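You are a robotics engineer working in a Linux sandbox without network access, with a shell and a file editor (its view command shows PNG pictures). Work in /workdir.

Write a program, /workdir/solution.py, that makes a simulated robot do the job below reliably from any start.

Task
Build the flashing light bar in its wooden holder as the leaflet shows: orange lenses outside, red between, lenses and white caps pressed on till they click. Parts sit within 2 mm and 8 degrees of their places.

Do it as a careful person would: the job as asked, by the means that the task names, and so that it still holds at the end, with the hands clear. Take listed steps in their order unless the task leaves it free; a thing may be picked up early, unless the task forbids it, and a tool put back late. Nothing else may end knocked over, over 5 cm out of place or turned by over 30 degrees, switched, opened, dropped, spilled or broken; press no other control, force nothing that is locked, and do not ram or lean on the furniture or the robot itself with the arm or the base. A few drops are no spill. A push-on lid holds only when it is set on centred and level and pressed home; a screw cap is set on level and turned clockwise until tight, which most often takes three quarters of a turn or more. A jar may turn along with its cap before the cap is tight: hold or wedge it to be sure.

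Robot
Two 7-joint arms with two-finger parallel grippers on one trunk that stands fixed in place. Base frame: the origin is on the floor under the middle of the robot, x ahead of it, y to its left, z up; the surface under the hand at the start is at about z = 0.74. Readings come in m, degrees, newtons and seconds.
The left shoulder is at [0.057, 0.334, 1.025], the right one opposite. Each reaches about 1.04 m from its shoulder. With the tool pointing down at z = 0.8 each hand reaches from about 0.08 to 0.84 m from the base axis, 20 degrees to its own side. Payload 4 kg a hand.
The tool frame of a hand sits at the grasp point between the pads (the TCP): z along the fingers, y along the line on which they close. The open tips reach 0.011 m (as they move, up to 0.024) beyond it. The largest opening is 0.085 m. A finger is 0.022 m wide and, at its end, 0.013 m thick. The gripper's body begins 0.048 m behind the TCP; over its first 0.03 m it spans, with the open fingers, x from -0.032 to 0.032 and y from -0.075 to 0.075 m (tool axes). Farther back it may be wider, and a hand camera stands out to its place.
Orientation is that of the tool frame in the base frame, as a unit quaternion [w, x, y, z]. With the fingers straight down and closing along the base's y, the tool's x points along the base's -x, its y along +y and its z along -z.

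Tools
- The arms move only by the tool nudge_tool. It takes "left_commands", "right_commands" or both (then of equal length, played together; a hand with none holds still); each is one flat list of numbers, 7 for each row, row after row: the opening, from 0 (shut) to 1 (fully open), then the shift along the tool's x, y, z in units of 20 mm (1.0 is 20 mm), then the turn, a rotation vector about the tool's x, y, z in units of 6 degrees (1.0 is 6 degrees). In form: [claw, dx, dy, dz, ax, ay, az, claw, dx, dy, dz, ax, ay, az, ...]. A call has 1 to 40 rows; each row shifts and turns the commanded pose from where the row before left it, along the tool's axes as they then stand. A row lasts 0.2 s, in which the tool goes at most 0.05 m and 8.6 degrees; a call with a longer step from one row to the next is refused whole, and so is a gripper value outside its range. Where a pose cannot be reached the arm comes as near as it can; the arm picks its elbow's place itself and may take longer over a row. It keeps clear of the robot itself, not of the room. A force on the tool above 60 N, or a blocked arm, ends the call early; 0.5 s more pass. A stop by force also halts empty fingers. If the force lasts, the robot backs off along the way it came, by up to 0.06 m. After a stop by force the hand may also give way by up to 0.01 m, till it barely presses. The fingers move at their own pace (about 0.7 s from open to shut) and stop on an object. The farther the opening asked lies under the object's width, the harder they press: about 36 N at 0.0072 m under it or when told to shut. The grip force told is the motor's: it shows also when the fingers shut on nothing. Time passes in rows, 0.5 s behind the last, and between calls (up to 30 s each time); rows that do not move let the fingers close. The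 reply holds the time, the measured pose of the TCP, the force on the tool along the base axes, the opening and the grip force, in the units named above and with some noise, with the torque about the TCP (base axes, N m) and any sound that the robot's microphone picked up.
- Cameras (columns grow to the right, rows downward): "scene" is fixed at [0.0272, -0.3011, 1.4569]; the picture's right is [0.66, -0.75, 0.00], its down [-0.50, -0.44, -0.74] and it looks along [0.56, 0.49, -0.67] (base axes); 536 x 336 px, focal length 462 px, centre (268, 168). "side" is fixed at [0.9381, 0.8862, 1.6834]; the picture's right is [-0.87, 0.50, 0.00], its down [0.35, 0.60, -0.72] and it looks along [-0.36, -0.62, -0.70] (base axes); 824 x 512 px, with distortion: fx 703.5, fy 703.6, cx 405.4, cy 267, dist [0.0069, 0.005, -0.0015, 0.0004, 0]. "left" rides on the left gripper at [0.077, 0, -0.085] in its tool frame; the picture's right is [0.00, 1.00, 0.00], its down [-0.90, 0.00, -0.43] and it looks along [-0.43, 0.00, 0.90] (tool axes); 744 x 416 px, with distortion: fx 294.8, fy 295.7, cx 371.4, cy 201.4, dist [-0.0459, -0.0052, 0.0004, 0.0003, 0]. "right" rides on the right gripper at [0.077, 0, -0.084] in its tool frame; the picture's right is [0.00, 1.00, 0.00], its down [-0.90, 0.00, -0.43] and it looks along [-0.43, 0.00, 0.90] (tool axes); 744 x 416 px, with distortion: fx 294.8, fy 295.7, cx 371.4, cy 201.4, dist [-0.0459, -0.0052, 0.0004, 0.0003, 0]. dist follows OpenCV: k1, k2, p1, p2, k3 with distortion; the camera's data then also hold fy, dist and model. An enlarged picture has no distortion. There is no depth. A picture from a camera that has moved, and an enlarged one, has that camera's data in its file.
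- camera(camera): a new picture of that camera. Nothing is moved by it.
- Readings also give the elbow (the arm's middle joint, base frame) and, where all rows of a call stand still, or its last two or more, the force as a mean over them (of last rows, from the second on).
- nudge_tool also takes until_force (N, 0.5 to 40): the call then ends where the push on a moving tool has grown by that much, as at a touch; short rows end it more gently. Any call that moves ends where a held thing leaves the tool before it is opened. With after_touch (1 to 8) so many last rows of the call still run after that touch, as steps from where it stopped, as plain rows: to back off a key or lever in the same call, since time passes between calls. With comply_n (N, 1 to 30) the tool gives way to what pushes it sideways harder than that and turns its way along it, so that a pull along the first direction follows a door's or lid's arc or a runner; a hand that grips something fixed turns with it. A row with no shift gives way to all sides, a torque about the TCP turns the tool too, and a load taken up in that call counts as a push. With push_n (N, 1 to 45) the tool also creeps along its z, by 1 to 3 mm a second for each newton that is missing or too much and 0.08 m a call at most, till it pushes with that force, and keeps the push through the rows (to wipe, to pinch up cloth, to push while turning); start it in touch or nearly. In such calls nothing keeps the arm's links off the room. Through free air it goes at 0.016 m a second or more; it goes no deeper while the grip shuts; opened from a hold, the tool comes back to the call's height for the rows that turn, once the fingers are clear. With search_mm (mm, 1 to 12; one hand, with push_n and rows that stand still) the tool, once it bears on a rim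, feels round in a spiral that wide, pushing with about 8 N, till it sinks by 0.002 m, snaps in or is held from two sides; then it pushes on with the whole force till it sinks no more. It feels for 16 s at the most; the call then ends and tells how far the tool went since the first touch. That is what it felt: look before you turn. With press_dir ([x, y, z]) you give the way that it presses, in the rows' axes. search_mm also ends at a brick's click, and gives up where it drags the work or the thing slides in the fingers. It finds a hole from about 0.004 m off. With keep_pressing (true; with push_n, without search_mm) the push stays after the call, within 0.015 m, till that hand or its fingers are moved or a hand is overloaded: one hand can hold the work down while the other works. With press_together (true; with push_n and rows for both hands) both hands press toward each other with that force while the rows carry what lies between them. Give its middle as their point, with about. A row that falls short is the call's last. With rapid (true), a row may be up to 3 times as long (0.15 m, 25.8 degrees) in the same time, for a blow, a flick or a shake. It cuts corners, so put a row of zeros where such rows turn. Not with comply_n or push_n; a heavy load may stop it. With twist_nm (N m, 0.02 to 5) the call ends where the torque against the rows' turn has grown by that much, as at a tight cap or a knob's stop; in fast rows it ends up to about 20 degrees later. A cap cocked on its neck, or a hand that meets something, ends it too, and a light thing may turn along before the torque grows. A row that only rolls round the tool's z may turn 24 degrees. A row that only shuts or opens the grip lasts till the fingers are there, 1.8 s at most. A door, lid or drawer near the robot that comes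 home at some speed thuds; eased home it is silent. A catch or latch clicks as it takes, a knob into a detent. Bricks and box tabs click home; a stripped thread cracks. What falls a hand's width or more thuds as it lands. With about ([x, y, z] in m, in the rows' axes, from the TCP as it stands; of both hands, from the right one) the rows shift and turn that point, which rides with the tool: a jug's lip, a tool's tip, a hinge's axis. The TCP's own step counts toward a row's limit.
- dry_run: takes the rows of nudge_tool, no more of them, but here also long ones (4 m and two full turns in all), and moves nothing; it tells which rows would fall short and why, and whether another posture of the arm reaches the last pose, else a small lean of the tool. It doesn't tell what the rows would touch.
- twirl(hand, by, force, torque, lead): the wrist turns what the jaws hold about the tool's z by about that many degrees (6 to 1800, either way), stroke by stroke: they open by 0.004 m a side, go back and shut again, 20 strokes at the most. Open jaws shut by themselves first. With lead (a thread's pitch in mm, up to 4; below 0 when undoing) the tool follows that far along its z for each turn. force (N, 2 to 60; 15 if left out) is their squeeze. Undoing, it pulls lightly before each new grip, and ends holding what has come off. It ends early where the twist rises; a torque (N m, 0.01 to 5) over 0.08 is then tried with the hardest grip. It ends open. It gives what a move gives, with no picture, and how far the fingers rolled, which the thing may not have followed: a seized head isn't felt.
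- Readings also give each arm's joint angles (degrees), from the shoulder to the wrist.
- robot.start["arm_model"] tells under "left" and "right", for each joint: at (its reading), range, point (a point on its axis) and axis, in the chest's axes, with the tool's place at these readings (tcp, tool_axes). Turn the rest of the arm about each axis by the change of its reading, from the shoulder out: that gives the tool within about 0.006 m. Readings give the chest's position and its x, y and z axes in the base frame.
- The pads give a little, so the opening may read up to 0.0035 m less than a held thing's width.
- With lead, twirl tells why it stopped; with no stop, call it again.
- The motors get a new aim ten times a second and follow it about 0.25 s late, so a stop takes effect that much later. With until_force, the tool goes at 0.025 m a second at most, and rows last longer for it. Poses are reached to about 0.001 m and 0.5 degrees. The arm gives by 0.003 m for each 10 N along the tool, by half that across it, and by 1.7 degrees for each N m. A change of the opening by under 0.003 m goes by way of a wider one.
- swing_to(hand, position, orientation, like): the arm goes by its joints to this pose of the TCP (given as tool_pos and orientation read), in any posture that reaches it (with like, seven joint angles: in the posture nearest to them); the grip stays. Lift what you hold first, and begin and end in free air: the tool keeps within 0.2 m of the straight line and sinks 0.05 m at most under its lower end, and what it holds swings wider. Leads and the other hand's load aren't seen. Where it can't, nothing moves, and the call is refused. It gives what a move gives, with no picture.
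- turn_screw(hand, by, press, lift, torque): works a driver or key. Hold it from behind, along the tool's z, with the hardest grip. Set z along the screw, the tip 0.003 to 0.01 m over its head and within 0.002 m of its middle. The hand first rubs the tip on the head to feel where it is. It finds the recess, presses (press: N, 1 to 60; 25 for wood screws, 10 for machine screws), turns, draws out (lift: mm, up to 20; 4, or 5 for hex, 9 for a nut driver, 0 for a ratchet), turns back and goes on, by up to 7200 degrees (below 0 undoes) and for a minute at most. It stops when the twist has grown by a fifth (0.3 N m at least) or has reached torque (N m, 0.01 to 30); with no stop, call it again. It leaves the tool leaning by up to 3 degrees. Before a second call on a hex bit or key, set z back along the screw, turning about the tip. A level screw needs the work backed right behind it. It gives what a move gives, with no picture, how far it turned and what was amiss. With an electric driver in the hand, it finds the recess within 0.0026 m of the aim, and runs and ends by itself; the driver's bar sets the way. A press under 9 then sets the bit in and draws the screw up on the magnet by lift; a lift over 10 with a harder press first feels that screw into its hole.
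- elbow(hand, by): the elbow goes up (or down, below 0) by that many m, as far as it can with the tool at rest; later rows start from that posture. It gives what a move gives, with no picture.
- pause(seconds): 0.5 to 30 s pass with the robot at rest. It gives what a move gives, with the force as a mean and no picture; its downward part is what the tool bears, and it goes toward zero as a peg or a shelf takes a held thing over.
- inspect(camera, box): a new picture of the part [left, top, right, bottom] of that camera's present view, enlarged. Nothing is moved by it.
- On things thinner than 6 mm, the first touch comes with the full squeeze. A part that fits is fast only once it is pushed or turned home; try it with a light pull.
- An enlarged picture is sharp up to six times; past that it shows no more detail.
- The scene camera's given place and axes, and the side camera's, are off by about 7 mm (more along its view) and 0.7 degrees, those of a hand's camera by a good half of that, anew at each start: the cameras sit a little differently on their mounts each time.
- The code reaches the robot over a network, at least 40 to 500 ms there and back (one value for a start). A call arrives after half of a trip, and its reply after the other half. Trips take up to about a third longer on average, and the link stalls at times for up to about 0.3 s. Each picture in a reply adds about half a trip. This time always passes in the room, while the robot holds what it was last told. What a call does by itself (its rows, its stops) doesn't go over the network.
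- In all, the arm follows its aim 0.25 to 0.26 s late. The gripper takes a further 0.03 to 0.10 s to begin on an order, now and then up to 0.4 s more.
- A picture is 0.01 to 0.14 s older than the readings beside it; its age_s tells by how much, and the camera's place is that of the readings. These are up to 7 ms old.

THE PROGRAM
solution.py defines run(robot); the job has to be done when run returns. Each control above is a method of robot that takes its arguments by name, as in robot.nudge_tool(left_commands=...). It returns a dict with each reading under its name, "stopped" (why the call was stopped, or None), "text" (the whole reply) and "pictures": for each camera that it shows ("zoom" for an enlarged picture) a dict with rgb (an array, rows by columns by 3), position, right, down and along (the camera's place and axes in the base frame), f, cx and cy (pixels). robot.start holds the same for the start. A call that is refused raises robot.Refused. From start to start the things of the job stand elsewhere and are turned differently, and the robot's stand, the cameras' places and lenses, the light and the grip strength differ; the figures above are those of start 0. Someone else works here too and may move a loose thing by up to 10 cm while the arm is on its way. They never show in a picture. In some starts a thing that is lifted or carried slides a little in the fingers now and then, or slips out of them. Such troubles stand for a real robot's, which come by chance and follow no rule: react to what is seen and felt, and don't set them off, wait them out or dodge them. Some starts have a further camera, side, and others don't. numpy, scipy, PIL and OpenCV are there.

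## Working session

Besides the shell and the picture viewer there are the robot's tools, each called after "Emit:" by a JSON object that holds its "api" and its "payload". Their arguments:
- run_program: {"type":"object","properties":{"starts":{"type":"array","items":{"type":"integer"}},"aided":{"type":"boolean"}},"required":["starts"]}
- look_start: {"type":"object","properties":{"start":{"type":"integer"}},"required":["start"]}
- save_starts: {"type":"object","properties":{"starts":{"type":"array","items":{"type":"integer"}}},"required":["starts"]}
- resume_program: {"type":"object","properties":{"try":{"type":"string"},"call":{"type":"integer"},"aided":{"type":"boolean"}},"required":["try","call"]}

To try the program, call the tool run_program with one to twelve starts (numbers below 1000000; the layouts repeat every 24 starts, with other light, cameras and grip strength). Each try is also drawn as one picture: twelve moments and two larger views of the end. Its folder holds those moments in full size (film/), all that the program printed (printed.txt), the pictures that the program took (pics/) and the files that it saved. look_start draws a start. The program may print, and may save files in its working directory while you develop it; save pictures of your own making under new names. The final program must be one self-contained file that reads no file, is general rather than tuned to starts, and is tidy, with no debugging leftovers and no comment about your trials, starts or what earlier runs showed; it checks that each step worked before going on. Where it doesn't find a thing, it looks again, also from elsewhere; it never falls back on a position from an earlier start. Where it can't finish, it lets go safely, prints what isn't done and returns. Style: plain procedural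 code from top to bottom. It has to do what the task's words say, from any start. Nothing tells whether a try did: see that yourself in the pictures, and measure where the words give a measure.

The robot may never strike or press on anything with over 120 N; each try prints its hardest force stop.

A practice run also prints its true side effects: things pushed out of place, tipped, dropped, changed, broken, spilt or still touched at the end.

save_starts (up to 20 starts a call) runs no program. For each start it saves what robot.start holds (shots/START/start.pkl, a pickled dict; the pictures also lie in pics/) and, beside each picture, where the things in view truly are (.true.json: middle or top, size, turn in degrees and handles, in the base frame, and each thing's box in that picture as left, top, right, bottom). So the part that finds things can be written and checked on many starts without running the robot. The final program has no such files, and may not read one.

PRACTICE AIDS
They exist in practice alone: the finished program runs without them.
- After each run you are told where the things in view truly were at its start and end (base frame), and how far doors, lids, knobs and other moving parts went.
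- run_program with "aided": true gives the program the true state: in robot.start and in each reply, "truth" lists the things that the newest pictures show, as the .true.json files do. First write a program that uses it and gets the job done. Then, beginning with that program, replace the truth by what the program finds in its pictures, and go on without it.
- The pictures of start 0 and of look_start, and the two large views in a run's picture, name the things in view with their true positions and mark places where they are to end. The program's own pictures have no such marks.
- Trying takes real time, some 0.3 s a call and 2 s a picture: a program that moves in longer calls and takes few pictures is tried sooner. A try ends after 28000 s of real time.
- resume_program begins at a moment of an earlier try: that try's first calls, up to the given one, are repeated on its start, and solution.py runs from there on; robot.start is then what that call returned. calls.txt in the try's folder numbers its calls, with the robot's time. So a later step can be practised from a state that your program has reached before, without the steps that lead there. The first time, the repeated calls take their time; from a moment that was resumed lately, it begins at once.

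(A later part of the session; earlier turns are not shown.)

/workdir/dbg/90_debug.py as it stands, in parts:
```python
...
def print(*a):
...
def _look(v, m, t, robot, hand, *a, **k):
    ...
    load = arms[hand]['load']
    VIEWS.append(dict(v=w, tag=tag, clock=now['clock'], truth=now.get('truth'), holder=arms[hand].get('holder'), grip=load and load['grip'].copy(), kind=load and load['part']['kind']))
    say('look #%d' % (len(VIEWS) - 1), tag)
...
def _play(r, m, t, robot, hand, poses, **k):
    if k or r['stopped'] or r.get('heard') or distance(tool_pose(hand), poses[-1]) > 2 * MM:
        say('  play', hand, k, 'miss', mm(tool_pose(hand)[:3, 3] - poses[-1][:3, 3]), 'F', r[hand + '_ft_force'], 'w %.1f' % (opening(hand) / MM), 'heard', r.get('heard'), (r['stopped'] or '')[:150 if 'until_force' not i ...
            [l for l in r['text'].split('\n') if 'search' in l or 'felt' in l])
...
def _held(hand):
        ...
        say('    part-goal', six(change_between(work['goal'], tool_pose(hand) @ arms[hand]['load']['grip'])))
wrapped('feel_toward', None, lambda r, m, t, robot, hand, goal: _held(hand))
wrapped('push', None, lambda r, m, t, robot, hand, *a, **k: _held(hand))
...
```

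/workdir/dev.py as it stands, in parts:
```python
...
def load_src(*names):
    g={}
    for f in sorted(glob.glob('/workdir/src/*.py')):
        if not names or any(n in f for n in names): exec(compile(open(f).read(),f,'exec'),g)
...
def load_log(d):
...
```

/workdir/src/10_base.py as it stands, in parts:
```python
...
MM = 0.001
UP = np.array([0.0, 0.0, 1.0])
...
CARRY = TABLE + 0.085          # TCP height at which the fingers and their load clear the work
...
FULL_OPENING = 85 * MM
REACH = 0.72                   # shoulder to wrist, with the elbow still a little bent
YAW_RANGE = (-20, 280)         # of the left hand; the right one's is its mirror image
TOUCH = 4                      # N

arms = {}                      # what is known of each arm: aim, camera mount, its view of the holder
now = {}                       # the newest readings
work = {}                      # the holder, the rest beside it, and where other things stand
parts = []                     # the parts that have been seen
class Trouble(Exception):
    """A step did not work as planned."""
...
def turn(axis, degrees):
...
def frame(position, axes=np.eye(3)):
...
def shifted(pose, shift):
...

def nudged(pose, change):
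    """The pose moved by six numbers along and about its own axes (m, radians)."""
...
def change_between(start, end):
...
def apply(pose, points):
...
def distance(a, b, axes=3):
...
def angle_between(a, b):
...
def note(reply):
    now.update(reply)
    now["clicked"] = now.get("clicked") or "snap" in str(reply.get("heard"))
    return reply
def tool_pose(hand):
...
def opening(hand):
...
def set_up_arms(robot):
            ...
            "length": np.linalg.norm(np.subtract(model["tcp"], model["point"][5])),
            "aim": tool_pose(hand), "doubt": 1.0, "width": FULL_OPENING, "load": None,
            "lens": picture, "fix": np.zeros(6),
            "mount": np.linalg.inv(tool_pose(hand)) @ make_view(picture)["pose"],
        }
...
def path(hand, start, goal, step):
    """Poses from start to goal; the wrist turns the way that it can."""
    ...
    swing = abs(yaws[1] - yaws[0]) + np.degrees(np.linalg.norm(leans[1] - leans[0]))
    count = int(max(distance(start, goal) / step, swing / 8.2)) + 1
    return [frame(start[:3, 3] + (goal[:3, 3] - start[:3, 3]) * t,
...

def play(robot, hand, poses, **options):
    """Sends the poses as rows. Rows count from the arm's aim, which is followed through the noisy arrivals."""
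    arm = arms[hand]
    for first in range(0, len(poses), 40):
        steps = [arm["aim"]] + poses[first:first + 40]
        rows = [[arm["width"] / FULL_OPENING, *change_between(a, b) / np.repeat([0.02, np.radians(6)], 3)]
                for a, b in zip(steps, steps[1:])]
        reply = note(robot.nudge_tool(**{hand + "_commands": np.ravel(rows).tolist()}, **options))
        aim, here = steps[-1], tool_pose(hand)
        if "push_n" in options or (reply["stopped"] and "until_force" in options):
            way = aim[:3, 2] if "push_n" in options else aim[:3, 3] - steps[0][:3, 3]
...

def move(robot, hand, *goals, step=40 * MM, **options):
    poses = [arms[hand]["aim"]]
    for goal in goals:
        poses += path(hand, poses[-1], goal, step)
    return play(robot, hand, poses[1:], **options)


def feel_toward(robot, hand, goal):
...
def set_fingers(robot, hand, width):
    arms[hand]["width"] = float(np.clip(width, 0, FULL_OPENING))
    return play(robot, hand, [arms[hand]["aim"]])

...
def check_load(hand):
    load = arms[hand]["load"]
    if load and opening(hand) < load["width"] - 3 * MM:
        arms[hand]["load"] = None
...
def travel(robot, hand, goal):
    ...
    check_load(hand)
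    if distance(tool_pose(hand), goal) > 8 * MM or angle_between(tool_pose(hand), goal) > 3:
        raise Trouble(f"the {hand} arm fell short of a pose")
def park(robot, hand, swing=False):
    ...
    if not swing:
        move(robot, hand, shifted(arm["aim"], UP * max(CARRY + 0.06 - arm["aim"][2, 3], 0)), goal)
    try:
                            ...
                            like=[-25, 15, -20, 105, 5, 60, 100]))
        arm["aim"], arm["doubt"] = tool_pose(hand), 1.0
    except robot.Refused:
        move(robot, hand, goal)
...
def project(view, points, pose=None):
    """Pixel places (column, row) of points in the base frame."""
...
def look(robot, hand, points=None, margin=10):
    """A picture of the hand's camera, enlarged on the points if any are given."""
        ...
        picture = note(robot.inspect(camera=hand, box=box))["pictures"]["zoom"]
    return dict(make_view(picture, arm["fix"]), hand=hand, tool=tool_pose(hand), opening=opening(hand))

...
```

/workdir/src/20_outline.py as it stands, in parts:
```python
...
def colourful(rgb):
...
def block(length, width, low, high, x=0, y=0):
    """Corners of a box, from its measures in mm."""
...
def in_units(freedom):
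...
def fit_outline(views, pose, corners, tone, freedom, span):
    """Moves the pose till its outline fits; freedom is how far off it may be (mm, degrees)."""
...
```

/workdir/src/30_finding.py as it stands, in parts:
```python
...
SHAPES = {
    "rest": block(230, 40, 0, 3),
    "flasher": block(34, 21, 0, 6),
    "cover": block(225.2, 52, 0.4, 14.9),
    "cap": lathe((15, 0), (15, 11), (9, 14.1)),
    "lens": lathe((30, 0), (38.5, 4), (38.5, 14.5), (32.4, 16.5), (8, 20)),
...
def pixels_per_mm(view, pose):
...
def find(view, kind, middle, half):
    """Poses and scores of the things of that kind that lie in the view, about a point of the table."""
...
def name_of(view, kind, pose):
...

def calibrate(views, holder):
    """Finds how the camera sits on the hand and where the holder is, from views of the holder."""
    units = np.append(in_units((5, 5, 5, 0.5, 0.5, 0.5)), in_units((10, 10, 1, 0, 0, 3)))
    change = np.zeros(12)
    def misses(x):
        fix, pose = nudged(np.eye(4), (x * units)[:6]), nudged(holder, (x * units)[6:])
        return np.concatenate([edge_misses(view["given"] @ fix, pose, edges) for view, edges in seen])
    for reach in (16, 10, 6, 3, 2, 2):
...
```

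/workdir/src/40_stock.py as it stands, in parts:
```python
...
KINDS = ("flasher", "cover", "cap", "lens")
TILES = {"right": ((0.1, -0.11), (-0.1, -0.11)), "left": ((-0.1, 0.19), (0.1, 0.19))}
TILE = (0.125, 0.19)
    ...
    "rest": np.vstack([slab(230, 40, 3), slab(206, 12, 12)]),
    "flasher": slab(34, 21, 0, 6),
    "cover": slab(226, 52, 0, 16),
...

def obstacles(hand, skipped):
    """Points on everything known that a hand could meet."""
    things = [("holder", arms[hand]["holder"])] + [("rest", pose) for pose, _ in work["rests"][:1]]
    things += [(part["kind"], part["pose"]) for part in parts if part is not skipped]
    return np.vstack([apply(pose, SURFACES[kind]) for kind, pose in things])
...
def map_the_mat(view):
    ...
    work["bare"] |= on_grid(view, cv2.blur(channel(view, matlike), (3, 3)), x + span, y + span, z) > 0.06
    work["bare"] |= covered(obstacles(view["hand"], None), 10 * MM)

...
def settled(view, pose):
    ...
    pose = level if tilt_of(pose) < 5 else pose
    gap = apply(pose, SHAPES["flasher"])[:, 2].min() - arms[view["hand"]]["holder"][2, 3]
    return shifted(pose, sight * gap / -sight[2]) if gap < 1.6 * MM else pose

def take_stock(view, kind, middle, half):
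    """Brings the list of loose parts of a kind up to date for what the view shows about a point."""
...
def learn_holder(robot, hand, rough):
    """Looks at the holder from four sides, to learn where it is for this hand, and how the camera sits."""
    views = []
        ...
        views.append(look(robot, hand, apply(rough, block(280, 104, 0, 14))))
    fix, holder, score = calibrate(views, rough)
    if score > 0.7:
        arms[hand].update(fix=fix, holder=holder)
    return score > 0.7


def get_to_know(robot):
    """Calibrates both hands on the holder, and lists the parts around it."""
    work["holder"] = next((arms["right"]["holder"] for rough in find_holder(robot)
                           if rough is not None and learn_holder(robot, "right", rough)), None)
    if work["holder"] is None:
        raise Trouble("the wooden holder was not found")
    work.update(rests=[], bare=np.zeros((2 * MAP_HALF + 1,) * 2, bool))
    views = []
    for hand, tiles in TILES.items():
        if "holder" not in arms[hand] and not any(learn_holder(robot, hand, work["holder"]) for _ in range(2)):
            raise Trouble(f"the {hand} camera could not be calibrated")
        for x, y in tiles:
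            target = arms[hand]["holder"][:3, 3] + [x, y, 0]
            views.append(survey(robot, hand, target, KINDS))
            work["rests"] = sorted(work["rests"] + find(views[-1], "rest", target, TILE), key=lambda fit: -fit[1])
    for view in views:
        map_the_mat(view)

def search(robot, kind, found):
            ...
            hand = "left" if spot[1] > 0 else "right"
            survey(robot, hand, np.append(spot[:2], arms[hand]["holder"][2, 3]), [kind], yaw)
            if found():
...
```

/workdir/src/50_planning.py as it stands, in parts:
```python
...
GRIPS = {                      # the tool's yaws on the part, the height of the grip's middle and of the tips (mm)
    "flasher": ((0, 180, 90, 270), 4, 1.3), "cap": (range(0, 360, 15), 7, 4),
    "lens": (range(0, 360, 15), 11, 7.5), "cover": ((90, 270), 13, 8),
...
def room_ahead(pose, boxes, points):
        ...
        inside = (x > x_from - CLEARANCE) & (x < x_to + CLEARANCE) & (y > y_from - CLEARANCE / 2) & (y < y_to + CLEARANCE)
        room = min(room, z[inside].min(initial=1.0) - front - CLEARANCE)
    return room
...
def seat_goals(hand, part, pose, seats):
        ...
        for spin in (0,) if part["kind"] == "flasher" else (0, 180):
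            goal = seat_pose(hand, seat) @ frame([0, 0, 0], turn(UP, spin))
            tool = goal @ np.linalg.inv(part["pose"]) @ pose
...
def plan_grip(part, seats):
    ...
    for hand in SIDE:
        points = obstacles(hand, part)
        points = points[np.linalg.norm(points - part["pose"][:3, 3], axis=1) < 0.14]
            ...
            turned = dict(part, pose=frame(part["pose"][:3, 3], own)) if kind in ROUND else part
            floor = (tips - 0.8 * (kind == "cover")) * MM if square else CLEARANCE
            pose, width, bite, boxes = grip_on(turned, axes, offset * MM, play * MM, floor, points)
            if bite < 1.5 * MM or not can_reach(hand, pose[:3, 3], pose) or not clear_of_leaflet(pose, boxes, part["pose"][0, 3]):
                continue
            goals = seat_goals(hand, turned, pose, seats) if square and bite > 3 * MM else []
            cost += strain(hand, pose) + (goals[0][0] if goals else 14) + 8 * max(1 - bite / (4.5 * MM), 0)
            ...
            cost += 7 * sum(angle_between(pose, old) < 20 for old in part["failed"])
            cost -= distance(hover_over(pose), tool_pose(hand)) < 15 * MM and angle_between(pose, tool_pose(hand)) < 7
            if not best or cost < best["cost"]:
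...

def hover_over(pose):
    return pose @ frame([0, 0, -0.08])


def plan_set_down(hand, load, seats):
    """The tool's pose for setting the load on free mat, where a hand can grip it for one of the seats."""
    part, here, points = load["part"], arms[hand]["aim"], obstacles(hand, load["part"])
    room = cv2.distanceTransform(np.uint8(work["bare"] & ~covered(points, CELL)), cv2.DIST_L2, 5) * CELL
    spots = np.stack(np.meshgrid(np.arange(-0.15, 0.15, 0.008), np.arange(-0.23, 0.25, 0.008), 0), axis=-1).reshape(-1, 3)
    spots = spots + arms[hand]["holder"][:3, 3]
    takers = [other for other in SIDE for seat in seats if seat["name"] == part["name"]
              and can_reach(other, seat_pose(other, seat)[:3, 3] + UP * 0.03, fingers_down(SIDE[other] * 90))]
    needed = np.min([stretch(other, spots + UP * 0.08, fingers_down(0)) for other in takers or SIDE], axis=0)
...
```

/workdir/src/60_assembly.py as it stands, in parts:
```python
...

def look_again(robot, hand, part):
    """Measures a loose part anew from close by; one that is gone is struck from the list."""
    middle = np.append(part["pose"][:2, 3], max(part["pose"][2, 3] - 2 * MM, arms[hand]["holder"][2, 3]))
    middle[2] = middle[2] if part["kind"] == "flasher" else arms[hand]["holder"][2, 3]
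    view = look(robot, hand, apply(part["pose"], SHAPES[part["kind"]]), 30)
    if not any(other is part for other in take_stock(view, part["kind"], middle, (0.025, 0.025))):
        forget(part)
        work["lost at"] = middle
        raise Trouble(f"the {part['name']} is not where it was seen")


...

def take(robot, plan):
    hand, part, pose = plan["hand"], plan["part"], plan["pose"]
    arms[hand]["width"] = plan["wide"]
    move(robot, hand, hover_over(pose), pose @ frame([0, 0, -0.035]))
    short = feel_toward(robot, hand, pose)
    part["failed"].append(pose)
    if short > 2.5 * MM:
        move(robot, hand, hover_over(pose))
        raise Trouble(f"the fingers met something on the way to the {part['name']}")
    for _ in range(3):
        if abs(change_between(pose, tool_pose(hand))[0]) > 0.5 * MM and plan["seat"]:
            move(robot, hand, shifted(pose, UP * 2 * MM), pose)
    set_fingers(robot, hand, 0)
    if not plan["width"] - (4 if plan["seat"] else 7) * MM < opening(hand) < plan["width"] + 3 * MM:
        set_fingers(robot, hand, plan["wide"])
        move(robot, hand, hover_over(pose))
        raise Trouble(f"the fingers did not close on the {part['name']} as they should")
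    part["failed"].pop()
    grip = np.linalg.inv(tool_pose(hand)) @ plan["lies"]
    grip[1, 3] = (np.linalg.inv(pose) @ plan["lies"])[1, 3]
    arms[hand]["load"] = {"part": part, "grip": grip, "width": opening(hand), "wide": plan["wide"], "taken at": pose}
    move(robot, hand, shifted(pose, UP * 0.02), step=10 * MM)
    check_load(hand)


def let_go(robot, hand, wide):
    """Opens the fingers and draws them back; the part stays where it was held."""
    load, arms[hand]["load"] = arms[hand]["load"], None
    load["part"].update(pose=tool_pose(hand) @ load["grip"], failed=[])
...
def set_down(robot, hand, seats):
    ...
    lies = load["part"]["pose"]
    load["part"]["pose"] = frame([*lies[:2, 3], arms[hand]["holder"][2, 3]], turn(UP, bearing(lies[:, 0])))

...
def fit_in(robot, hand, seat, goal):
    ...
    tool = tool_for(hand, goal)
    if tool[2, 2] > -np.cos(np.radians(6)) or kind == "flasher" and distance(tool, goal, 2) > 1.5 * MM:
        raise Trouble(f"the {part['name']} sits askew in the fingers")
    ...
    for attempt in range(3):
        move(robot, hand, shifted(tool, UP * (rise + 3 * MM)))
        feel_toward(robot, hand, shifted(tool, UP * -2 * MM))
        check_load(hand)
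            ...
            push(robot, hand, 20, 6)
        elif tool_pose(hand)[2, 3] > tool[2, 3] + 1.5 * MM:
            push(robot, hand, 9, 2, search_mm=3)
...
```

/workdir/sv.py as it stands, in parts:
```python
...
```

```bash
cd /workdir && cat runs/015_start0/log.txt; cut -c1-200 runs/013_start1/log.txt | grep -v "find.*\[\]" | awk '$1>150 && $1<500' | grep -v "  plan \|play.*{} miss" | grep -B7 "did not close" | head -90
```

```text
 165.7 (0.1, 1) [0.5 0.2 0.4](0.1 0.1 0.1)
 165.7 (0.3, 1) [0.5 0.7 0.4](0.1 0.1 0.0)
 165.7 (1, 1) [0.5 0.4 0.8](0.1 0.1 0.0)
 165.7 (3, 1) [0.5 0.5 0.9](0.1 0.1 0.0)
 165.7 (10, 1) [0.8 1.0 0.8](0.1 0.1 0.0)
 165.7 (0.15, 20) [1.0 1.0 1.9](0.1 0.1 0.0)
 165.7 (0.4, 10) [0.7 0.6 0.6](0.1 0.1 0.0)
 165.7 (1, 10) [1.1 1.0 1.0](0.0 0.1 0.0)
 165.7 (2.5, 4) [0.7 0.7 0.9](0.0 0.0 0.0)
 166.9   set down at [-142.8 -45.0 25.2] yaw 170 t 0.3
 172.2   play left {'until_force': 4} miss [-0.4 -0.9 3.0] F [0.6, 0.0, 0.4] w 20.9 heard None stopped in row 6 ( []
 172.2     part-goal [118.7 -142.5 -14.0](0.2 0.2 79.4)
 186.8 look #17 look_again
 186.8   find flasher ['[-142.7 -46.7 -0.1] y-10 t1 q0.85'] t 0.7
 186.8 TAKE flasher right
 191.5   play right {'until_force': 4} miss [0.1 1.0 1.3] F [0.1, 0.4, -0.1] w 29.6 heard None  []
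 195.9 >>> Trouble: the fingers did not close on the flasher as they should
 202.9 look #18 look_again
 202.9   find flasher ['[-141.6 -30.8 -1.4] y13 t1 q0.85'] t 0.7
 206.8 look #19 look_again
 206.8   find flasher ['[-141.2 -31.2 -0.9] y13 t1 q0.85'] t 0.8
 206.8 TAKE flasher right
 211.7   play right {'until_force': 4} miss [-0.0 0.4 2.1] F [0.3, -1.0, 0.2] w 29.9 heard None  []
 215.6 >>> Trouble: the fingers did not close on the flasher as they should
 222.6 look #20 look_again
 222.6   find flasher ['[-142.1 -10.5 0.1] y-10 t0 q0.84'] t 0.6
 222.6 >>> Trouble: the flasher is not where it was seen
 226.6 look #21 look_again
 226.6   find flasher ['[-142.2 -10.5 0.1] y-10 t1 q0.85'] t 0.8
 226.6 TAKE flasher right
 231.4   play right {'until_force': 4} miss [0.4 -0.3 0.6] F [0.7, -0.1, 0.0] w 26.1 heard None  []
 235.3 >>> Trouble: the fingers did not close on the flasher as they should
--
 442.2 >>> Trouble: the cover is not where it was seen
 449.6 look #35 survey
 449.6   find cover ['[150.7 -50.5 0.0] y-82 t0 q1.00'] t 1.8
 457.5 look #36 look_again
 457.5   find cover ['[151.4 -50.2 0.4] y-82 t0 q0.96'] t 1.4
 457.5 TAKE cover right
 462.4   play right {'until_force': 4} miss [0.6 -0.6 0.4] F [1.3, 0.1, -0.2] w 35.8 heard None  []
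 465.7 >>> Trouble: the fingers did not close on the cover as they should
 471.3 look #37 look_again
 471.3   find cover ['[149.4 -52.1 0.0] y-83 t0 q1.00'] t 1.3
 471.3 TAKE cover right
 476.1   play right {'until_force': 4} miss [-0.1 0.4 -0.1] F [0.6, 0.5, -0.3] w 35.1 heard None  []
 479.4 >>> Trouble: the fingers did not close on the cover as they should
 480.9 look #38 look_again
 480.9   find cover ['[148.1 -52.6 -0.2] y-83 t0 q1.00'] t 1.3
 480.9 TAKE cover right
 485.7   play right {'until_force': 4} miss [1.8 1.4 -0.6] F [0.8, 0.8, -0.5] w 35.6 heard None  []
 489.5 >>> Trouble: the fingers did not close on the cover as they should
```

```bash
cd /workdir && python sv.py runs/013_start1 3 0.6 16 17 18 19 20 21 22 36 37; cut -c1-200 runs/013_start1/log.txt | awk '$1>172 && $1<262' | grep -v "find.*\[\]" | head -60;  cut -c1-200 runs/013_start2/log.txt | awk '$1>455 && $1<480 || $1>555 && $1<590' | grep -v "find.*\[\]"
```

```text
 172.2   play left {'until_force': 4} miss [-0.4 -0.9 3.0] F [0.6, 0.0, 0.4] w 20.9 heard None stopped in row 6 ( []
 172.2     part-goal [118.7 -142.5 -14.0](0.2 0.2 79.4)
 175.5   plan flasher [-154.9 37.1 0.0] t 0.7 left cost 18.6 yaw 137 lean 8 w 21.0/30.0 z 26.9 seat None
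 175.5   plan flasher [-143.5 -45.8 -0.2] t 0.4 right cost 5.4 yaw -11 lean 0 w 21.0/30.0 z 25.4 seat 0.07200000000000001
 175.5   plan flasher [174.2 182.9 -0.2] t 0.2 left cost 19.5 yaw 149 lean 22 w 21.0/30.0 z 27.8 seat None
 186.8 look #17 look_again
 186.8   find flasher ['[-142.7 -46.7 -0.1] y-10 t1 q0.85'] t 0.7
 186.8   plan flasher [-142.6 -46.6 0.0] t 0.4 right cost 4.4 yaw -10 lean 0 w 21.0/30.0 z 25.6 seat 0.07200000000000001
 186.8 TAKE flasher right
 191.5   play right {'until_force': 4} miss [0.1 1.0 1.3] F [0.1, 0.4, -0.1] w 29.6 heard None  []
 192.9   play right {} miss [0.6 0.7 3.9] F [0.3, -0.6, 1.7] w 0.0 heard None stopped in row 1 (right hand): the held thing left the tool; the commanded pose is now the measured one []
 194.1   play right {} miss [0.5 0.8 3.8] F [-0.6, 0.4, -0.4] w 29.9 heard None  []
 195.9 >>> Trouble: the fingers did not close on the flasher as they should
 195.9   plan flasher [-154.9 37.1 0.0] t 0.7 left cost 18.6 yaw 137 lean 8 w 21.0/30.0 z 26.9 seat None
 195.9   plan flasher [-142.6 -46.6 0.0] t 0.4 right cost 5.8 yaw -190 lean 0 w 21.0/30.0 z 25.6 seat 0.07200000000000001
 195.9   plan flasher [174.2 182.9 -0.2] t 0.2 left cost 19.5 yaw 149 lean 22 w 21.0/30.0 z 27.8 seat None
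 202.9   play right {} miss [0.1 -0.3 2.3] F [-0.6, 0.2, 0.3] w 29.9 heard None  []
 202.9 look #18 look_again
 202.9   find flasher ['[-141.6 -30.8 -1.4] y13 t1 q0.85'] t 0.7
 202.9   plan flasher [-141.0 -31.0 0.0] t 0.4 right cost 5.8 yaw -167 lean 0 w 21.0/30.0 z 25.6 seat 0.07200000000000001
 206.8 look #19 look_again
 206.8   find flasher ['[-141.2 -31.2 -0.9] y13 t1 q0.85'] t 0.8
 206.8   plan flasher [-140.9 -31.1 0.0] t 0.4 right cost 4.8 yaw -167 lean 0 w 21.0/30.0 z 25.6 seat 0.07200000000000001
 206.8 TAKE flasher right
 211.7   play right {'until_force': 4} miss [-0.0 0.4 2.1] F [0.3, -1.0, 0.2] w 29.9 heard None  []
 213.4   play right {} miss [0.5 0.4 3.8] F [-0.2, -1.1, 0.7] w 0.0 heard None stopped in row 1 (right hand): the held thing left the tool; the commanded pose is now the measured one []
 214.6   play right {} miss [0.4 0.4 3.7] F [0.5, 0.3, 0.4] w 29.8 heard None  []
 215.6   play right {} miss [1.5 0.8 3.0] F [-0.6, -0.3, -0.5] w 29.8 heard None  []
 215.6 >>> Trouble: the fingers did not close on the flasher as they should
 215.6   plan flasher [-154.9 37.1 0.0] t 0.7 left cost 18.6 yaw 137 lean 8 w 21.0/30.0 z 26.9 seat None
 215.6   plan flasher [-140.9 -31.1 0.0] t 0.5 right cost 5.9 yaw 13 lean 0 w 21.0/30.0 z 25.6 seat 0.07200000000000001
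 215.6   plan flasher [174.2 182.9 -0.2] t 0.2 left cost 19.5 yaw 149 lean 22 w 21.0/30.0 z 27.8 seat None
 222.6   play right {} miss [0.4 -0.2 2.6] F [-0.2, -0.2, 0.0] w 29.8 heard None  []
 222.6 look #20 look_again
 222.6   find flasher ['[-142.1 -10.5 0.1] y-10 t0 q0.84'] t 0.6
 222.6 >>> Trouble: the flasher is not where it was seen
 222.6   plan flasher [-154.9 37.1 0.0] t 0.7 left cost 18.6 yaw 137 lean 8 w 21.0/30.0 z 26.9 seat None
 222.6   plan flasher [174.2 182.9 -0.2] t 0.2 left cost 19.5 yaw 149 lean 22 w 21.0/30.0 z 27.8 seat None
 222.6   plan flasher [-142.1 -10.5 0.0] t 0.4 right cost 8.6 yaw -10 lean 0 w 21.0/26.0 z 27.3 seat 0.07200000000000001
 226.6   play right {} miss [0.1 0.1 2.8] F [-0.7, -0.5, -1.0] w 26.1 heard None  []
 226.6 look #21 look_again
 226.6   find flasher ['[-142.2 -10.5 0.1] y-10 t1 q0.85'] t 0.8
 226.6   plan flasher [-142.1 -10.4 0.0] t 0.4 right cost 7.6 yaw -10 lean 0 w 21.0/26.0 z 27.3 seat 0.07200000000000001
 226.6 TAKE flasher right
 231.4   play right {'until_force': 4} miss [0.4 -0.3 0.6] F [0.7, -0.1, 0.0] w 26.1 heard None  []
 232.8   play right {} miss [1.0 -0.5 2.5] F [-0.3, -0.5, 4.0] w 0.0 heard None  []
 234.3   play right {} miss [0.8 -0.3 2.0] F [0.2, 0.6, -0.4] w 26.0 heard None  []
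 235.3   play right {} miss [-2.3 0.0 1.1] F [0.1, -0.3, 0.2] w 26.0 heard None  []
 235.3 >>> Trouble: the fingers did not close on the flasher as they should
 235.3   plan flasher [-154.9 37.1 0.0] t 0.7 left cost 18.6 yaw 137 lean 8 w 21.0/30.0 z 26.9 seat None
 235.3   plan flasher [174.2 182.9 -0.2] t 0.2 left cost 19.5 yaw 149 lean 22 w 21.0/30.0 z 27.8 seat None
 235.3   plan flasher [-142.1 -10.4 0.0] t 0.5 right cost 8.9 yaw -190 lean 0 w 21.0/26.0 z 27.3 seat 0.07200000000000001
 242.3 look #22 look_again
 242.3   find flasher ['[-140.9 1.9 -1.3] y-20 t1 q0.85'] t 0.7
 242.3   plan flasher [-140.3 1.7 0.0] t 0.7 right cost 18.1 yaw -110 lean 8 w 34.0/39.0 z 25.9 seat None
 247.6 look #23 look_again
 247.6   find flasher ['[-140.6 1.7 -0.3] y-19 t1 q0.84'] t 0.8
 247.6   plan flasher [-140.6 1.8 0.0] t 0.7 right cost 17.6 yaw -109 lean 8 w 34.0/43.0 z 25.9 seat None
 247.6 TAKE flasher right
 252.6   play right {'until_force': 4} miss [0.4 0.1 -0.2] F [1.0, 0.5, 0.2] w 42.8 heard None  []
 455.8   play left {'until_force': 4} miss [0.4 0.8 2.0] F [-0.1, 0.1, 0.2] w 20.8 heard None stopped in row 3 ( []
 455.8     part-goal [-0.8 0.5 -0.0](0.3 0.4 -0.0)
 459.9   play left {} miss [1.8 -1.0 -1.4] F [-0.3, 0.2, 0.4] w 28.0 heard None  []
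 459.9   fitted
 459.9   plan flasher [-34.5 260.5 -0.2] t 0.2 left cost 5.3 yaw 4 lean 0 w 21.0/30.0 z 25.6 seat 0.024
 459.9   plan flasher [141.6 153.0 -0.2] t 0.1 left cost 6.8 yaw 37 lean 0 w 21.0/30.0 z 25.6 seat 0.024
 463.8   play left {} miss [-1.9 1.7 2.6] F [0.0, -0.6, -0.6] w 29.8 heard None  []
 463.8 look #40 look_again
 463.8   find flasher ['[-34.6 260.5 -1.0] y-176 t0 q0.87'] t 0.8
 463.8   plan flasher [-35.0 260.6 -0.2] t 0.1 left cost 4.3 yaw 4 lean 0 w 21.0/30.0 z 25.6 seat 0.024
 463.8 TAKE flasher left
 466.7   play left {} miss [-1.3 -2.8 2.2] F [0.4, -0.5, 0.3] w 29.8 heard None  []
 469.2   play left {'until_force': 4} miss [0.5 0.2 1.0] F [-0.4, -0.4, 0.5] w 29.8 heard None  []
 471.9   took w 21.0 grip [0.2 0.0 27.1]
 471.9 FIT flasher 0.024
 473.5   play left {} miss [-32.2 236.6 25.7] F [-0.9, -1.5, 1.3] w 0.0 heard None stopped in row 5 (left hand): the held thing left the tool; the commanded pose is now the measured one []
 473.5 >>> Trouble: the flasher slipped out of the fingers
 473.5   plan flasher [141.6 153.0 -0.2] t 0.2 left cost 6.8 yaw 37 lean 0 w 21.0/30.0 z 25.6 seat 0.024
 476.5   play left {} miss [-0.9 2.1 -2.8] F [-0.6, -0.7, -0.1] w 29.9 heard None  []
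 476.5 look #41 look_again
 476.5   find flasher ['[141.6 152.1 -0.5] y37 t0 q0.85'] t 0.9
 476.5   plan flasher [141.5 152.1 -0.2] t 0.1 left cost 5.8 yaw 37 lean 0 w 21.0/30.0 z 25.6 seat 0.024
 476.5 TAKE flasher left
 479.4   play left {} miss [0.6 2.3 0.8] F [-0.2, 0.2, -0.2] w 29.9 heard None  []
 557.3 look #46 look_again
 557.3   find flasher ['[-52.4 127.5 0.7] y111 t9 q0.82'] t 0.8
 557.3   plan flasher [-52.2 126.9 2.8] t 0.5 left cost 17.1 yaw 111 lean 0 w 21.5/30.5 z 27.9 seat None
 557.3 TAKE flasher left
 563.0   play left {'until_force': 4} miss [1.6 0.8 -0.2] F [0.5, 0.5, -0.4] w 30.5 heard None  []
 564.4   play left {} miss [3.5 0.3 7.4] F [-0.8, 0.3, 10.9] w 5.7 heard None  []
 567.2   play left {} miss [-0.1 -0.8 3.7] F [0.4, 0.0, 0.2] w 30.7 heard None  []
 568.5   play left {} miss [-1.5 0.5 -10.7] F [-0.3, 0.3, -0.3] w 30.7 heard None  []
 568.5 >>> Trouble: the fingers did not close on the flasher as they should
 568.5   plan flasher [-52.2 126.9 2.8] t 0.5 left cost 19.6 yaw 111 lean 22 w 21.5/30.5 z 27.9 seat None
 571.0 look #47 look_again
 571.0 >>> Trouble: the flasher is not where it was seen
 576.4   play left {} miss [-1.6 -0.7 1.7] F [0.4, -0.1, 0.0] w 30.7 heard None  []
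 576.4 look #48 survey
 576.4   find flasher ['[-84.3 100.3 3.1] y74 t17 q0.86', '[1.8 73.3 12.8] y-90 t1 q0.81', '[1.8 25.1 12.3] y-90 t0 q0.81'] t 3.7
 576.4   plan flasher [-84.4 100.4 3.8] t 0.7 left cost 16.9 yaw 163 lean 0 w 34.3/43.3 z 26.8 seat None
 586.9 look #49 look_again
 586.9   find flasher ['[-84.8 101.2 3.0] y70 t31 q0.81'] t 1.0
 586.9   plan flasher [-83.4 100.7 6.4] t 0.8 left cost 15.9 yaw 163 lean 0 w 34.4/43.4 z 26.8 seat None
 586.9 TAKE flasher left
```

View /workdir/tmp/a.png

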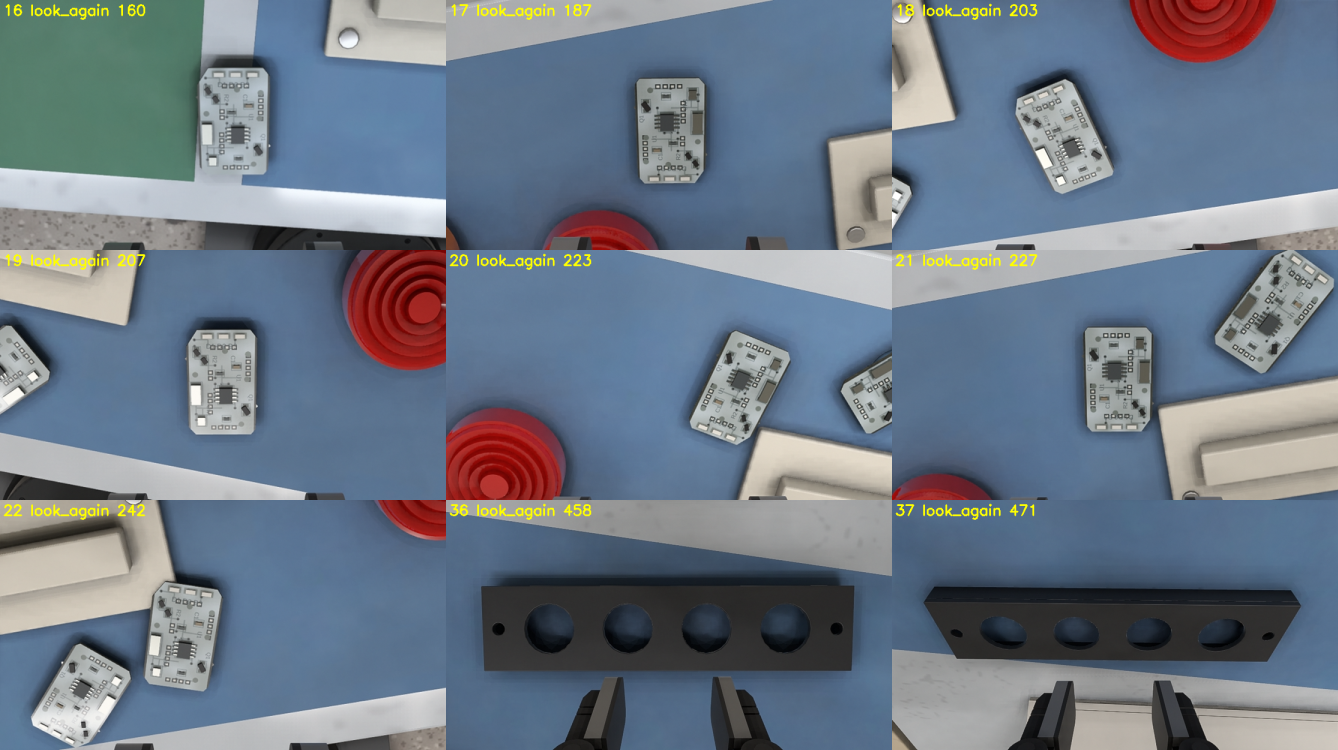

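```bash
cd /workdir && cat > ed.py <<'E'
import re,glob
def sub(a,b,n=1):
    hits=[f for f in glob.glob('/workdir/src/*.py')+['/workdir/dbg/90_debug.py'] if a in open(f).read()]
    tot=sum(open(f).read().count(a) for f in hits)
    assert tot>=1 and (n is None or tot==n),(a,tot)
    for f in hits: s=open(f).read(); open(f,'w').write(s.replace(a,b))
def func(name,text):
    """replace (or delete) a top-level function"""
    for f in glob.glob('/workdir/src/*.py'):
        s=open(f).read(); m=re.search(r'^def %s\(.*?(?=\n\n\n|\Z)'%name,s,re.S|re.M)
        if m:
            tail=s[m.end():]
            new=text.strip('\n')
            if not new: tail=tail[3:]
            elif not tail: tail='\n'
            open(f,'w').write(s[:m.start()]+new+tail); return
    raise KeyError(name)
E
python - <<'E'
from ed import *
func('play','''
def play(robot, hand, poses, **options):
    """Sends the poses as rows, counted from where the hand is."""
    for first in range(0, len(poses), 40):
        steps = [tool_pose(hand)] + poses[first:first + 40]
        rows = [[arms[hand]["width"] / FULL_OPENING, *change_between(a, b).round(6) / ROW_UNITS]
                for a, b in zip(steps, steps[1:])]
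        if note(robot.nudge_tool(**{hand + "_commands": np.ravel(rows).tolist()}, **options))["stopped"]:
            break
''')
func('move','''
def move(robot, hand, *goals, step=40 * MM, **options):
    poses = [tool_pose(hand)]
    for goal in goals:
        poses += path(hand, poses[-1], goal, step)
    play(robot, hand, poses[1:], **options)
''')
func('feel_toward','''
def feel_toward(robot, hand, *goals):
    """Moves slowly by the goals, or till a touch; tells how far the hand is from the last, along its fingers."""
    move(robot, hand, *goals, step=5 * MM, until_force=TOUCH)
    return change_between(tool_pose(hand), goals[-1])[2]
''')
sub('''    return play(robot, hand, [arms[hand]["aim"]])''','''    play(robot, hand, [tool_pose(hand)])''')
sub('''REACH = 0.72 ''','''ROW_UNITS = np.repeat([20 * MM, np.radians(6)], 3)
REACH = 0.72 ''')
sub('''count = int(max(distance(start, goal) / step, swing / 8.2)) + 1''','''count = int(max(distance(start, goal) / step, swing / 7.5)) + 1''')
sub('''"aim": tool_pose(hand), "doubt": 1.0, ''','')
sub('''        arm["aim"], arm["doubt"] = tool_pose(hand), 1.0
''','')
sub('''shifted(arm["aim"], UP * max(CARRY + 0.06 - arm["aim"][2, 3], 0))''','''raised(tool_pose(hand), CARRY + 0.06)''')
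func('raised','''
def raised(pose, height=CARRY):
    return shifted(pose, UP * max(height - pose[2, 3], 0))
''')
sub('arms[hand]["aim"]','tool_pose(hand)',None)
sub('> 8 * MM or angle_between(tool_pose(hand), goal) > 3','> 12 * MM or angle_between(tool_pose(hand), goal) > 3')
sub('''opening(hand) < load["width"] - 3 * MM''','''opening(hand) < max(load["width"] / 2, arms[hand]["width"] + 0.7 * MM)''')
sub('what is known of each arm: aim, camera mount, its view of the holder','what is known of each arm: its build, its camera, what it holds')
# cameras
func('make_view','''
def make_view(picture):
    axes = np.stack([picture["right"], picture["down"], picture["along"]], axis=1)
    told = frame(picture["position"], Rotation.from_matrix(axes).as_matrix())
    return dict(picture, told=told, pose=told)
''')
sub('''    return dict(make_view(picture, arm["fix"]), hand=hand, tool=tool_pose(hand), opening=opening(hand))''',
'''    carried = tool_pose(hand) @ arm["mount"]
    return dict(make_view(picture), carried=carried, pose=nudged(carried, arm["fix"]),
                tool=tool_pose(hand), opening=opening(hand))''')
sub('def calibrate(views, holder):','def calibrate(views, holder, source, height_freedom):')
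sub('in_units((10, 10, 1, 0, 0, 3))','in_units((10, 10, height_freedom, 0, 0, 3))')
sub('view["given"]','view[source]',2)
sub('''    fix, holder, score = calibrate(views, rough)
    if score > 0.7:
        arms[hand].update(fix=fix, holder=holder)
    return score > 0.7''','''    holder = calibrate(views, rough, "told", 2)[1]               # the told camera poses give the height best,
    fix, holder, score = calibrate(views, holder, "carried", 0)  # those from the arm's readings the place
    if score > 0.7:
        arms[hand]["fix"] = fix
        work["holder"] = nudged(holder, change_between(holder, work.get("holder", holder)) / 2)
    return score > 0.7''')
sub('to learn where it is for this hand, and how the camera sits','to learn where it is and how the camera sits on the hand')
func('get_to_know','''
def get_to_know(robot):
    """Calibrates both hands on the holder, and lists the parts around it."""
    if not any(rough is not None and learn_holder(robot, "right", rough) for rough in find_holder(robot)):
        raise Trouble("the wooden holder was not found")
    work.update(rests=[], bare=np.zeros((2 * MAP_HALF + 1,) * 2, bool))
    views = []
    for hand, tiles in TILES.items():
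        if hand == "left" and not any(learn_holder(robot, hand, work["holder"]) for _ in range(2)):
            raise Trouble("the left camera could not be calibrated")
        for x, y in tiles:
            target = middle_of_work() + [x, y, 0]
            views.append(survey(robot, hand, target, KINDS))
            work["rests"] = sorted(work["rests"] + find(views[-1], "rest", target, TILE), key=lambda fit: -fit[1])
    for view in views:
        map_the_mat(view)
''')
func('seat_pose','''
def on_table(point):
    return np.append(point[:2], middle_of_work()[2])
''')
sub('seat_pose(hand, seat)','work["holder"] @ seat["place"]')
sub('seat_pose(other, seat)[:3, 3] + UP * 0.03','apply(work["holder"] @ seat["place"], UP * 0.03)')
sub('def obstacles(hand, skipped):','def obstacles(skipped=None):')
sub('obstacles(view["hand"], None)','obstacles()')
sub('obstacles(hand, ','obstacles(',2)
sub('[("holder", arms[hand]["holder"])]','[("holder", work["holder"])]')
sub('arms[view["hand"]]["holder"][2, 3]','middle_of_work()[2]')
sub('np.append(spot[:2], arms[hand]["holder"][2, 3])','on_table(spot)')
sub('spots + arms[hand]["holder"][:3, 3]','spots + middle_of_work()')
sub('frame([*lies[:2, 3], arms[hand]["holder"][2, 3]],','frame(on_table(lies[:3, 3]),')
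sub("holder=arms[hand].get('holder')","holder=work.get('holder'), hand=hand")
sub('''    if k or r['stopped'] or r.get('heard') or distance(tool_pose(hand), poses[-1]) > 2 * MM:''','''    r = now
    if k or r['stopped'] or r.get('heard') or distance(tool_pose(hand), poses[-1]) > 7 * MM or (len(poses) == 1 and arms[hand]['width'] < opening(hand) - MM / 2):''')
sub('''    now.update(reply)
''','''    now.update(reply, heard=reply.get("heard"))
''')
sub("'w %.1f' % (opening(hand) / MM), 'heard'","'w %.1f/%.0fN' % (opening(hand) / MM, r[hand + '_grip_force']), 'heard'")
sub("lambda r, m, t, robot, hand, goal: _held(hand)","lambda r, m, t, robot, hand, *goal: _held(hand)")
# stock
func('take_stock','''
def supported(pose):
    """Whether a flasher lies on the table or on something known; boards raised elsewhere belong to other work."""
    low = apply(pose, SHAPES["flasher"])[:, 2].min() - middle_of_work()[2]
    return low < 5 * MM or np.linalg.norm(obstacles(kinds=KINDS[1:]) - pose[:3, 3], axis=1).min() < 15 * MM


def take_stock(view, kind, middle, half):
    """Brings the list of loose parts of a kind up to date for what the view shows about a point."""
    seen = []
    for pose, score in find(view, kind, middle, half):
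        pose = settled(view, pose) if kind == "flasher" else pose
        taken = [part for part in parts if part.get("seat") and part["kind"] == kind] + seen
        if (pose[0, 3] > middle_of_work()[0] + 0.25 or kind == "flasher" and not supported(pose)
                or any(same_place(kind, pose, part["pose"]) for part in taken)):
            continue
        known = [part for part in loose_parts() if part["kind"] == kind and same_place(kind, pose, part["pose"])]
        part = known[0] if known else {"kind": kind, "failed": [], "score": 0}
        score *= pixels_per_mm(view, pose)
        if score > part["score"] or half != TILE:
            part.update(name=name_of(view, kind, pose), pose=pose, score=score)
        if not known:
            parts.append(part)
        seen.append(part)
    return seen
''')
sub('def obstacles(skipped=None):','def obstacles(skipped=None, kinds=KINDS):')
sub('for part in parts if part is not skipped]','for part in parts if part is not skipped and part["kind"] in kinds]')
sub('"flasher": slab(34, 21, 0, 6),','"flasher": slab(34, 21, 2, 4.8),')
# grips
sub('"flasher": ((0, 180, 90, 270), 4, 1.3)','"flasher": ((0, 180, 90, 270), 3, 0)')
sub('''z[inside].min(initial=1.0) - front - CLEARANCE)''','''z[inside].min(initial=1.0) - front - CLEARANCE * (front < boxes[0, 4] - MM))''')
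sub('''floor = (tips - 0.8 * (kind == "cover")) * MM if square else CLEARANCE''','''floor = (tips - 0.8 * (kind == "cover") if square else min(tips, 1.3)) * MM''')
sub('''bite < 1.5 * MM or''','''bite < 2 * MM or''')
sub('''if square and bite > 3 * MM''','''if square and bite > 4 * MM''')
func('look_again','''
def look_again(robot, hand, part):
    """Measures a loose part anew from close by; one that is gone is struck from the list."""
    middle = part["pose"][:3, 3] if part["kind"] == "flasher" else on_table(part["pose"][:3, 3])
    view = look(robot, hand, apply(part["pose"], SHAPES[part["kind"]]), 30)
    if not any(other is part for other in take_stock(view, part["kind"], middle, (0.025, 0.025))):
        forget(part)
        work["lost at"] = middle
        raise Trouble(f"the {part['name']} is not where it was seen")
''')
func('take','''
def take(robot, plan):
    """Goes down by touch and grips. The thin flashers need the finger tips right down, and a mild squeeze."""
    hand, part, pose = plan["hand"], plan["part"], plan["pose"]
    thin = part["kind"] == "flasher"
    arms[hand]["width"] = plan["wide"]
    part["failed"].append(pose)
    move(robot, hand, hover_over(pose), ahead(pose, -40 * MM))
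    if (feel_toward(robot, hand, ahead(pose, -34 * MM), ahead(pose, -12 * MM)) > 4 * MM
            or feel_toward(robot, hand, ahead(pose, -8 * MM), ahead(pose, 2.5 * MM * thin)) > 3.5 * MM):
        move(robot, hand, hover_over(pose))
        raise Trouble(f"the fingers met something on the way to the {part['name']}")
    for _ in range(4):
        x, _, z = change_between(pose, tool_pose(hand))[:3]
        if plan["seat"] and (abs(x) > 0.6 * MM or z < -1.2 * MM and not now["stopped"]):
            feel_toward(robot, hand, ahead(pose, 1.2 * MM * thin))
    set_fingers(robot, hand, plan["width"] - 4 * MM if thin else 0)
    if not max(plan["width"] - 11 * MM, arms[hand]["width"] + MM) < opening(hand) < plan["width"] + 3 * MM:
        set_fingers(robot, hand, plan["wide"])
        move(robot, hand, hover_over(pose))
        raise Trouble(f"the fingers did not close on the {part['name']} as they should")
    part["failed"].pop()
    grip = np.linalg.inv(tool_pose(hand)) @ plan["lies"]
    grip[1, 3] = (np.linalg.inv(pose) @ plan["lies"])[1, 3]
    arms[hand]["load"] = {"part": part, "grip": grip, "width": opening(hand), "wide": plan["wide"], "taken at": pose}
    move(robot, hand, shifted(pose, UP * 0.02), step=10 * MM)
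    check_load(hand)
''')
func('hover_over','''
def hover_over(pose):
    return ahead(pose, -80 * MM)
''')
sub('''def nudged(pose, change):''','''def ahead(pose, length):
    return shifted(pose, pose[:3, 2] * length)


def nudged(pose, change):''')
sub('''    move(robot, hand, tool_pose(hand) @ frame([0, 0, -0.02]), step=10 * MM)
    move(robot, hand, tool_pose(hand) @ frame([0, 0, -0.06]), tool_pose(hand) @ frame([0, 0, -0.06]))''','''    move(robot, hand, ahead(tool_pose(hand), -15 * MM))
    move(robot, hand, ahead(tool_pose(hand), -65 * MM))''')
sub('''kind == "flasher" and distance(tool, goal, 2) > 1.5 * MM''','''kind == "flasher" and abs(load["grip"][0, 3]) > 1.3 * MM''')
sub('''        move(robot, hand, shifted(tool, UP * (rise + 3 * MM)))
        feel_toward(robot, hand, shifted(tool, UP * -2 * MM))''','''        move(robot, hand, shifted(tool, UP * (rise + 4 * MM)))
        feel_toward(robot, hand, shifted(tool, UP * (rise + 1 * MM)), shifted(tool, UP * -3 * MM))''')
sub('tool[2, 3] + 1.5 * MM','tool[2, 3] + 2.5 * MM',2)
E
cat > h4.py <<'E'
from dev import *
G=load_src(); globals().update(G)
def charcoal(rgb): return -0.6*np.log(np.maximum(rgb.max(-1),CL)+24)-colourful(rgb)
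TOP=block(225.2,51.6,15.6,15.6)
for CL in (80,110):
  print('CL',CL)
  for d in sorted(glob.glob('runs/013*'))+sorted(glob.glob('runs/012*'))[:4]:
    L=load_log(d); s=''; n=0
    for i,l in enumerate(L):
        T=[t for t in l['truth'] if 'cover' in t['name']]
        if not T or l['tag'] not in('survey','look_again'): continue
        v=l['v']; t=T[0]
        if '012' in d: v['pose']=nudged(v['given'],pickle.load(open('tmp/cal.pkl','rb'))[d,'left'][0])
        P=frame([t['centre'][0]+.003,t['centre'][1]-.003,.74],turn(UP,t['yaw']+2))
        px=project(v,apply(P,TOP)); 
        if not((px>0).all() and (px<v['rgb'].shape[1::-1]).all()): continue
        n+=1
        if n>4: break
        for C,tone in ((SHAPES['cover'],black),(TOP,charcoal)):
            Q,q=fit_outline([v],P,C,tone,(10,10,.3,.2,.2,4),10); s+=' %.2f(%.1f,%.1f)'%(q,*((Q[:2,3]-t['centre'][:2])/MM))
        s+=' |'
    print(d[5:],s)
E
python h4.py
```

```text
CL 80
013_start0  0.55(9.5,-0.6) 0.94(-0.2,0.9) | 0.68(-0.7,1.0) 0.99(-0.8,1.0) | 0.53(9.3,-0.5) 0.95(-0.4,0.8) | 0.68(-0.7,0.6) 0.99(-0.8,0.6) |
013_start1  1.00(0.8,-1.2) 1.00(0.5,-1.4) | 0.53(5.4,0.0) 1.00(0.8,-0.6) | 1.00(0.6,-1.1) 1.00(0.4,-1.1) | 0.96(1.3,-0.9) 1.00(1.0,-0.8) |
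013_start2  0.98(-0.2,0.4) 0.98(-0.5,-0.3) | 0.61(1.5,0.2) 0.85(1.7,0.3) | 0.88(1.8,0.3) 0.99(1.5,0.3) | 0.33(4.2,-0.3) 0.98(2.0,0.1) |
013_start5  0.94(0.4,-1.8) 1.00(-0.0,-1.9) | 0.93(0.5,-1.8) 1.00(0.2,-1.9) |
012_start10  0.86(0.5,-1.0) 0.57(3.8,-0.8) |
012_start2  1.00(1.7,0.1) 0.78(1.5,-0.1) |
012_start4  1.00(-1.1,0.3) 0.97(-1.0,0.3) |
012_start5  0.77(1.7,0.3) 0.57(5.6,-0.1) |
CL 110
013_start0  0.55(9.5,-0.6) 0.89(-0.3,0.9) | 0.68(-0.7,1.0) 1.00(-0.8,1.0) | 0.53(9.3,-0.5) 0.95(-0.5,0.9) | 0.68(-0.7,0.6) 1.00(-0.7,0.6) |
013_start1  1.00(0.8,-1.2) 0.99(0.4,-1.2) | 0.53(5.4,0.0) 1.00(0.8,-0.6) | 1.00(0.6,-1.1) 1.00(0.4,-1.0) | 0.96(1.3,-0.9) 1.00(1.0,-0.8) |
013_start2  0.98(-0.2,0.4) 1.00(-0.6,-0.3) | 0.61(1.5,0.2) 0.83(1.6,0.4) | 0.88(1.8,0.3) 1.00(1.6,0.4) | 0.33(4.2,-0.3) 1.00(2.0,0.1) |
013_start5  0.94(0.4,-1.8) 0.92(0.0,-1.6) | 0.93(0.5,-1.8) 0.91(0.2,-1.6) |
012_start10  0.86(0.5,-1.0) 0.93(0.0,-1.0) |
012_start2  1.00(1.7,0.1) 1.00(1.5,0.2) |
012_start4  1.00(-1.1,0.3) 1.00(-1.2,0.4) |
012_start5  0.77(1.7,0.3) 1.00(1.4,0.2) |
```

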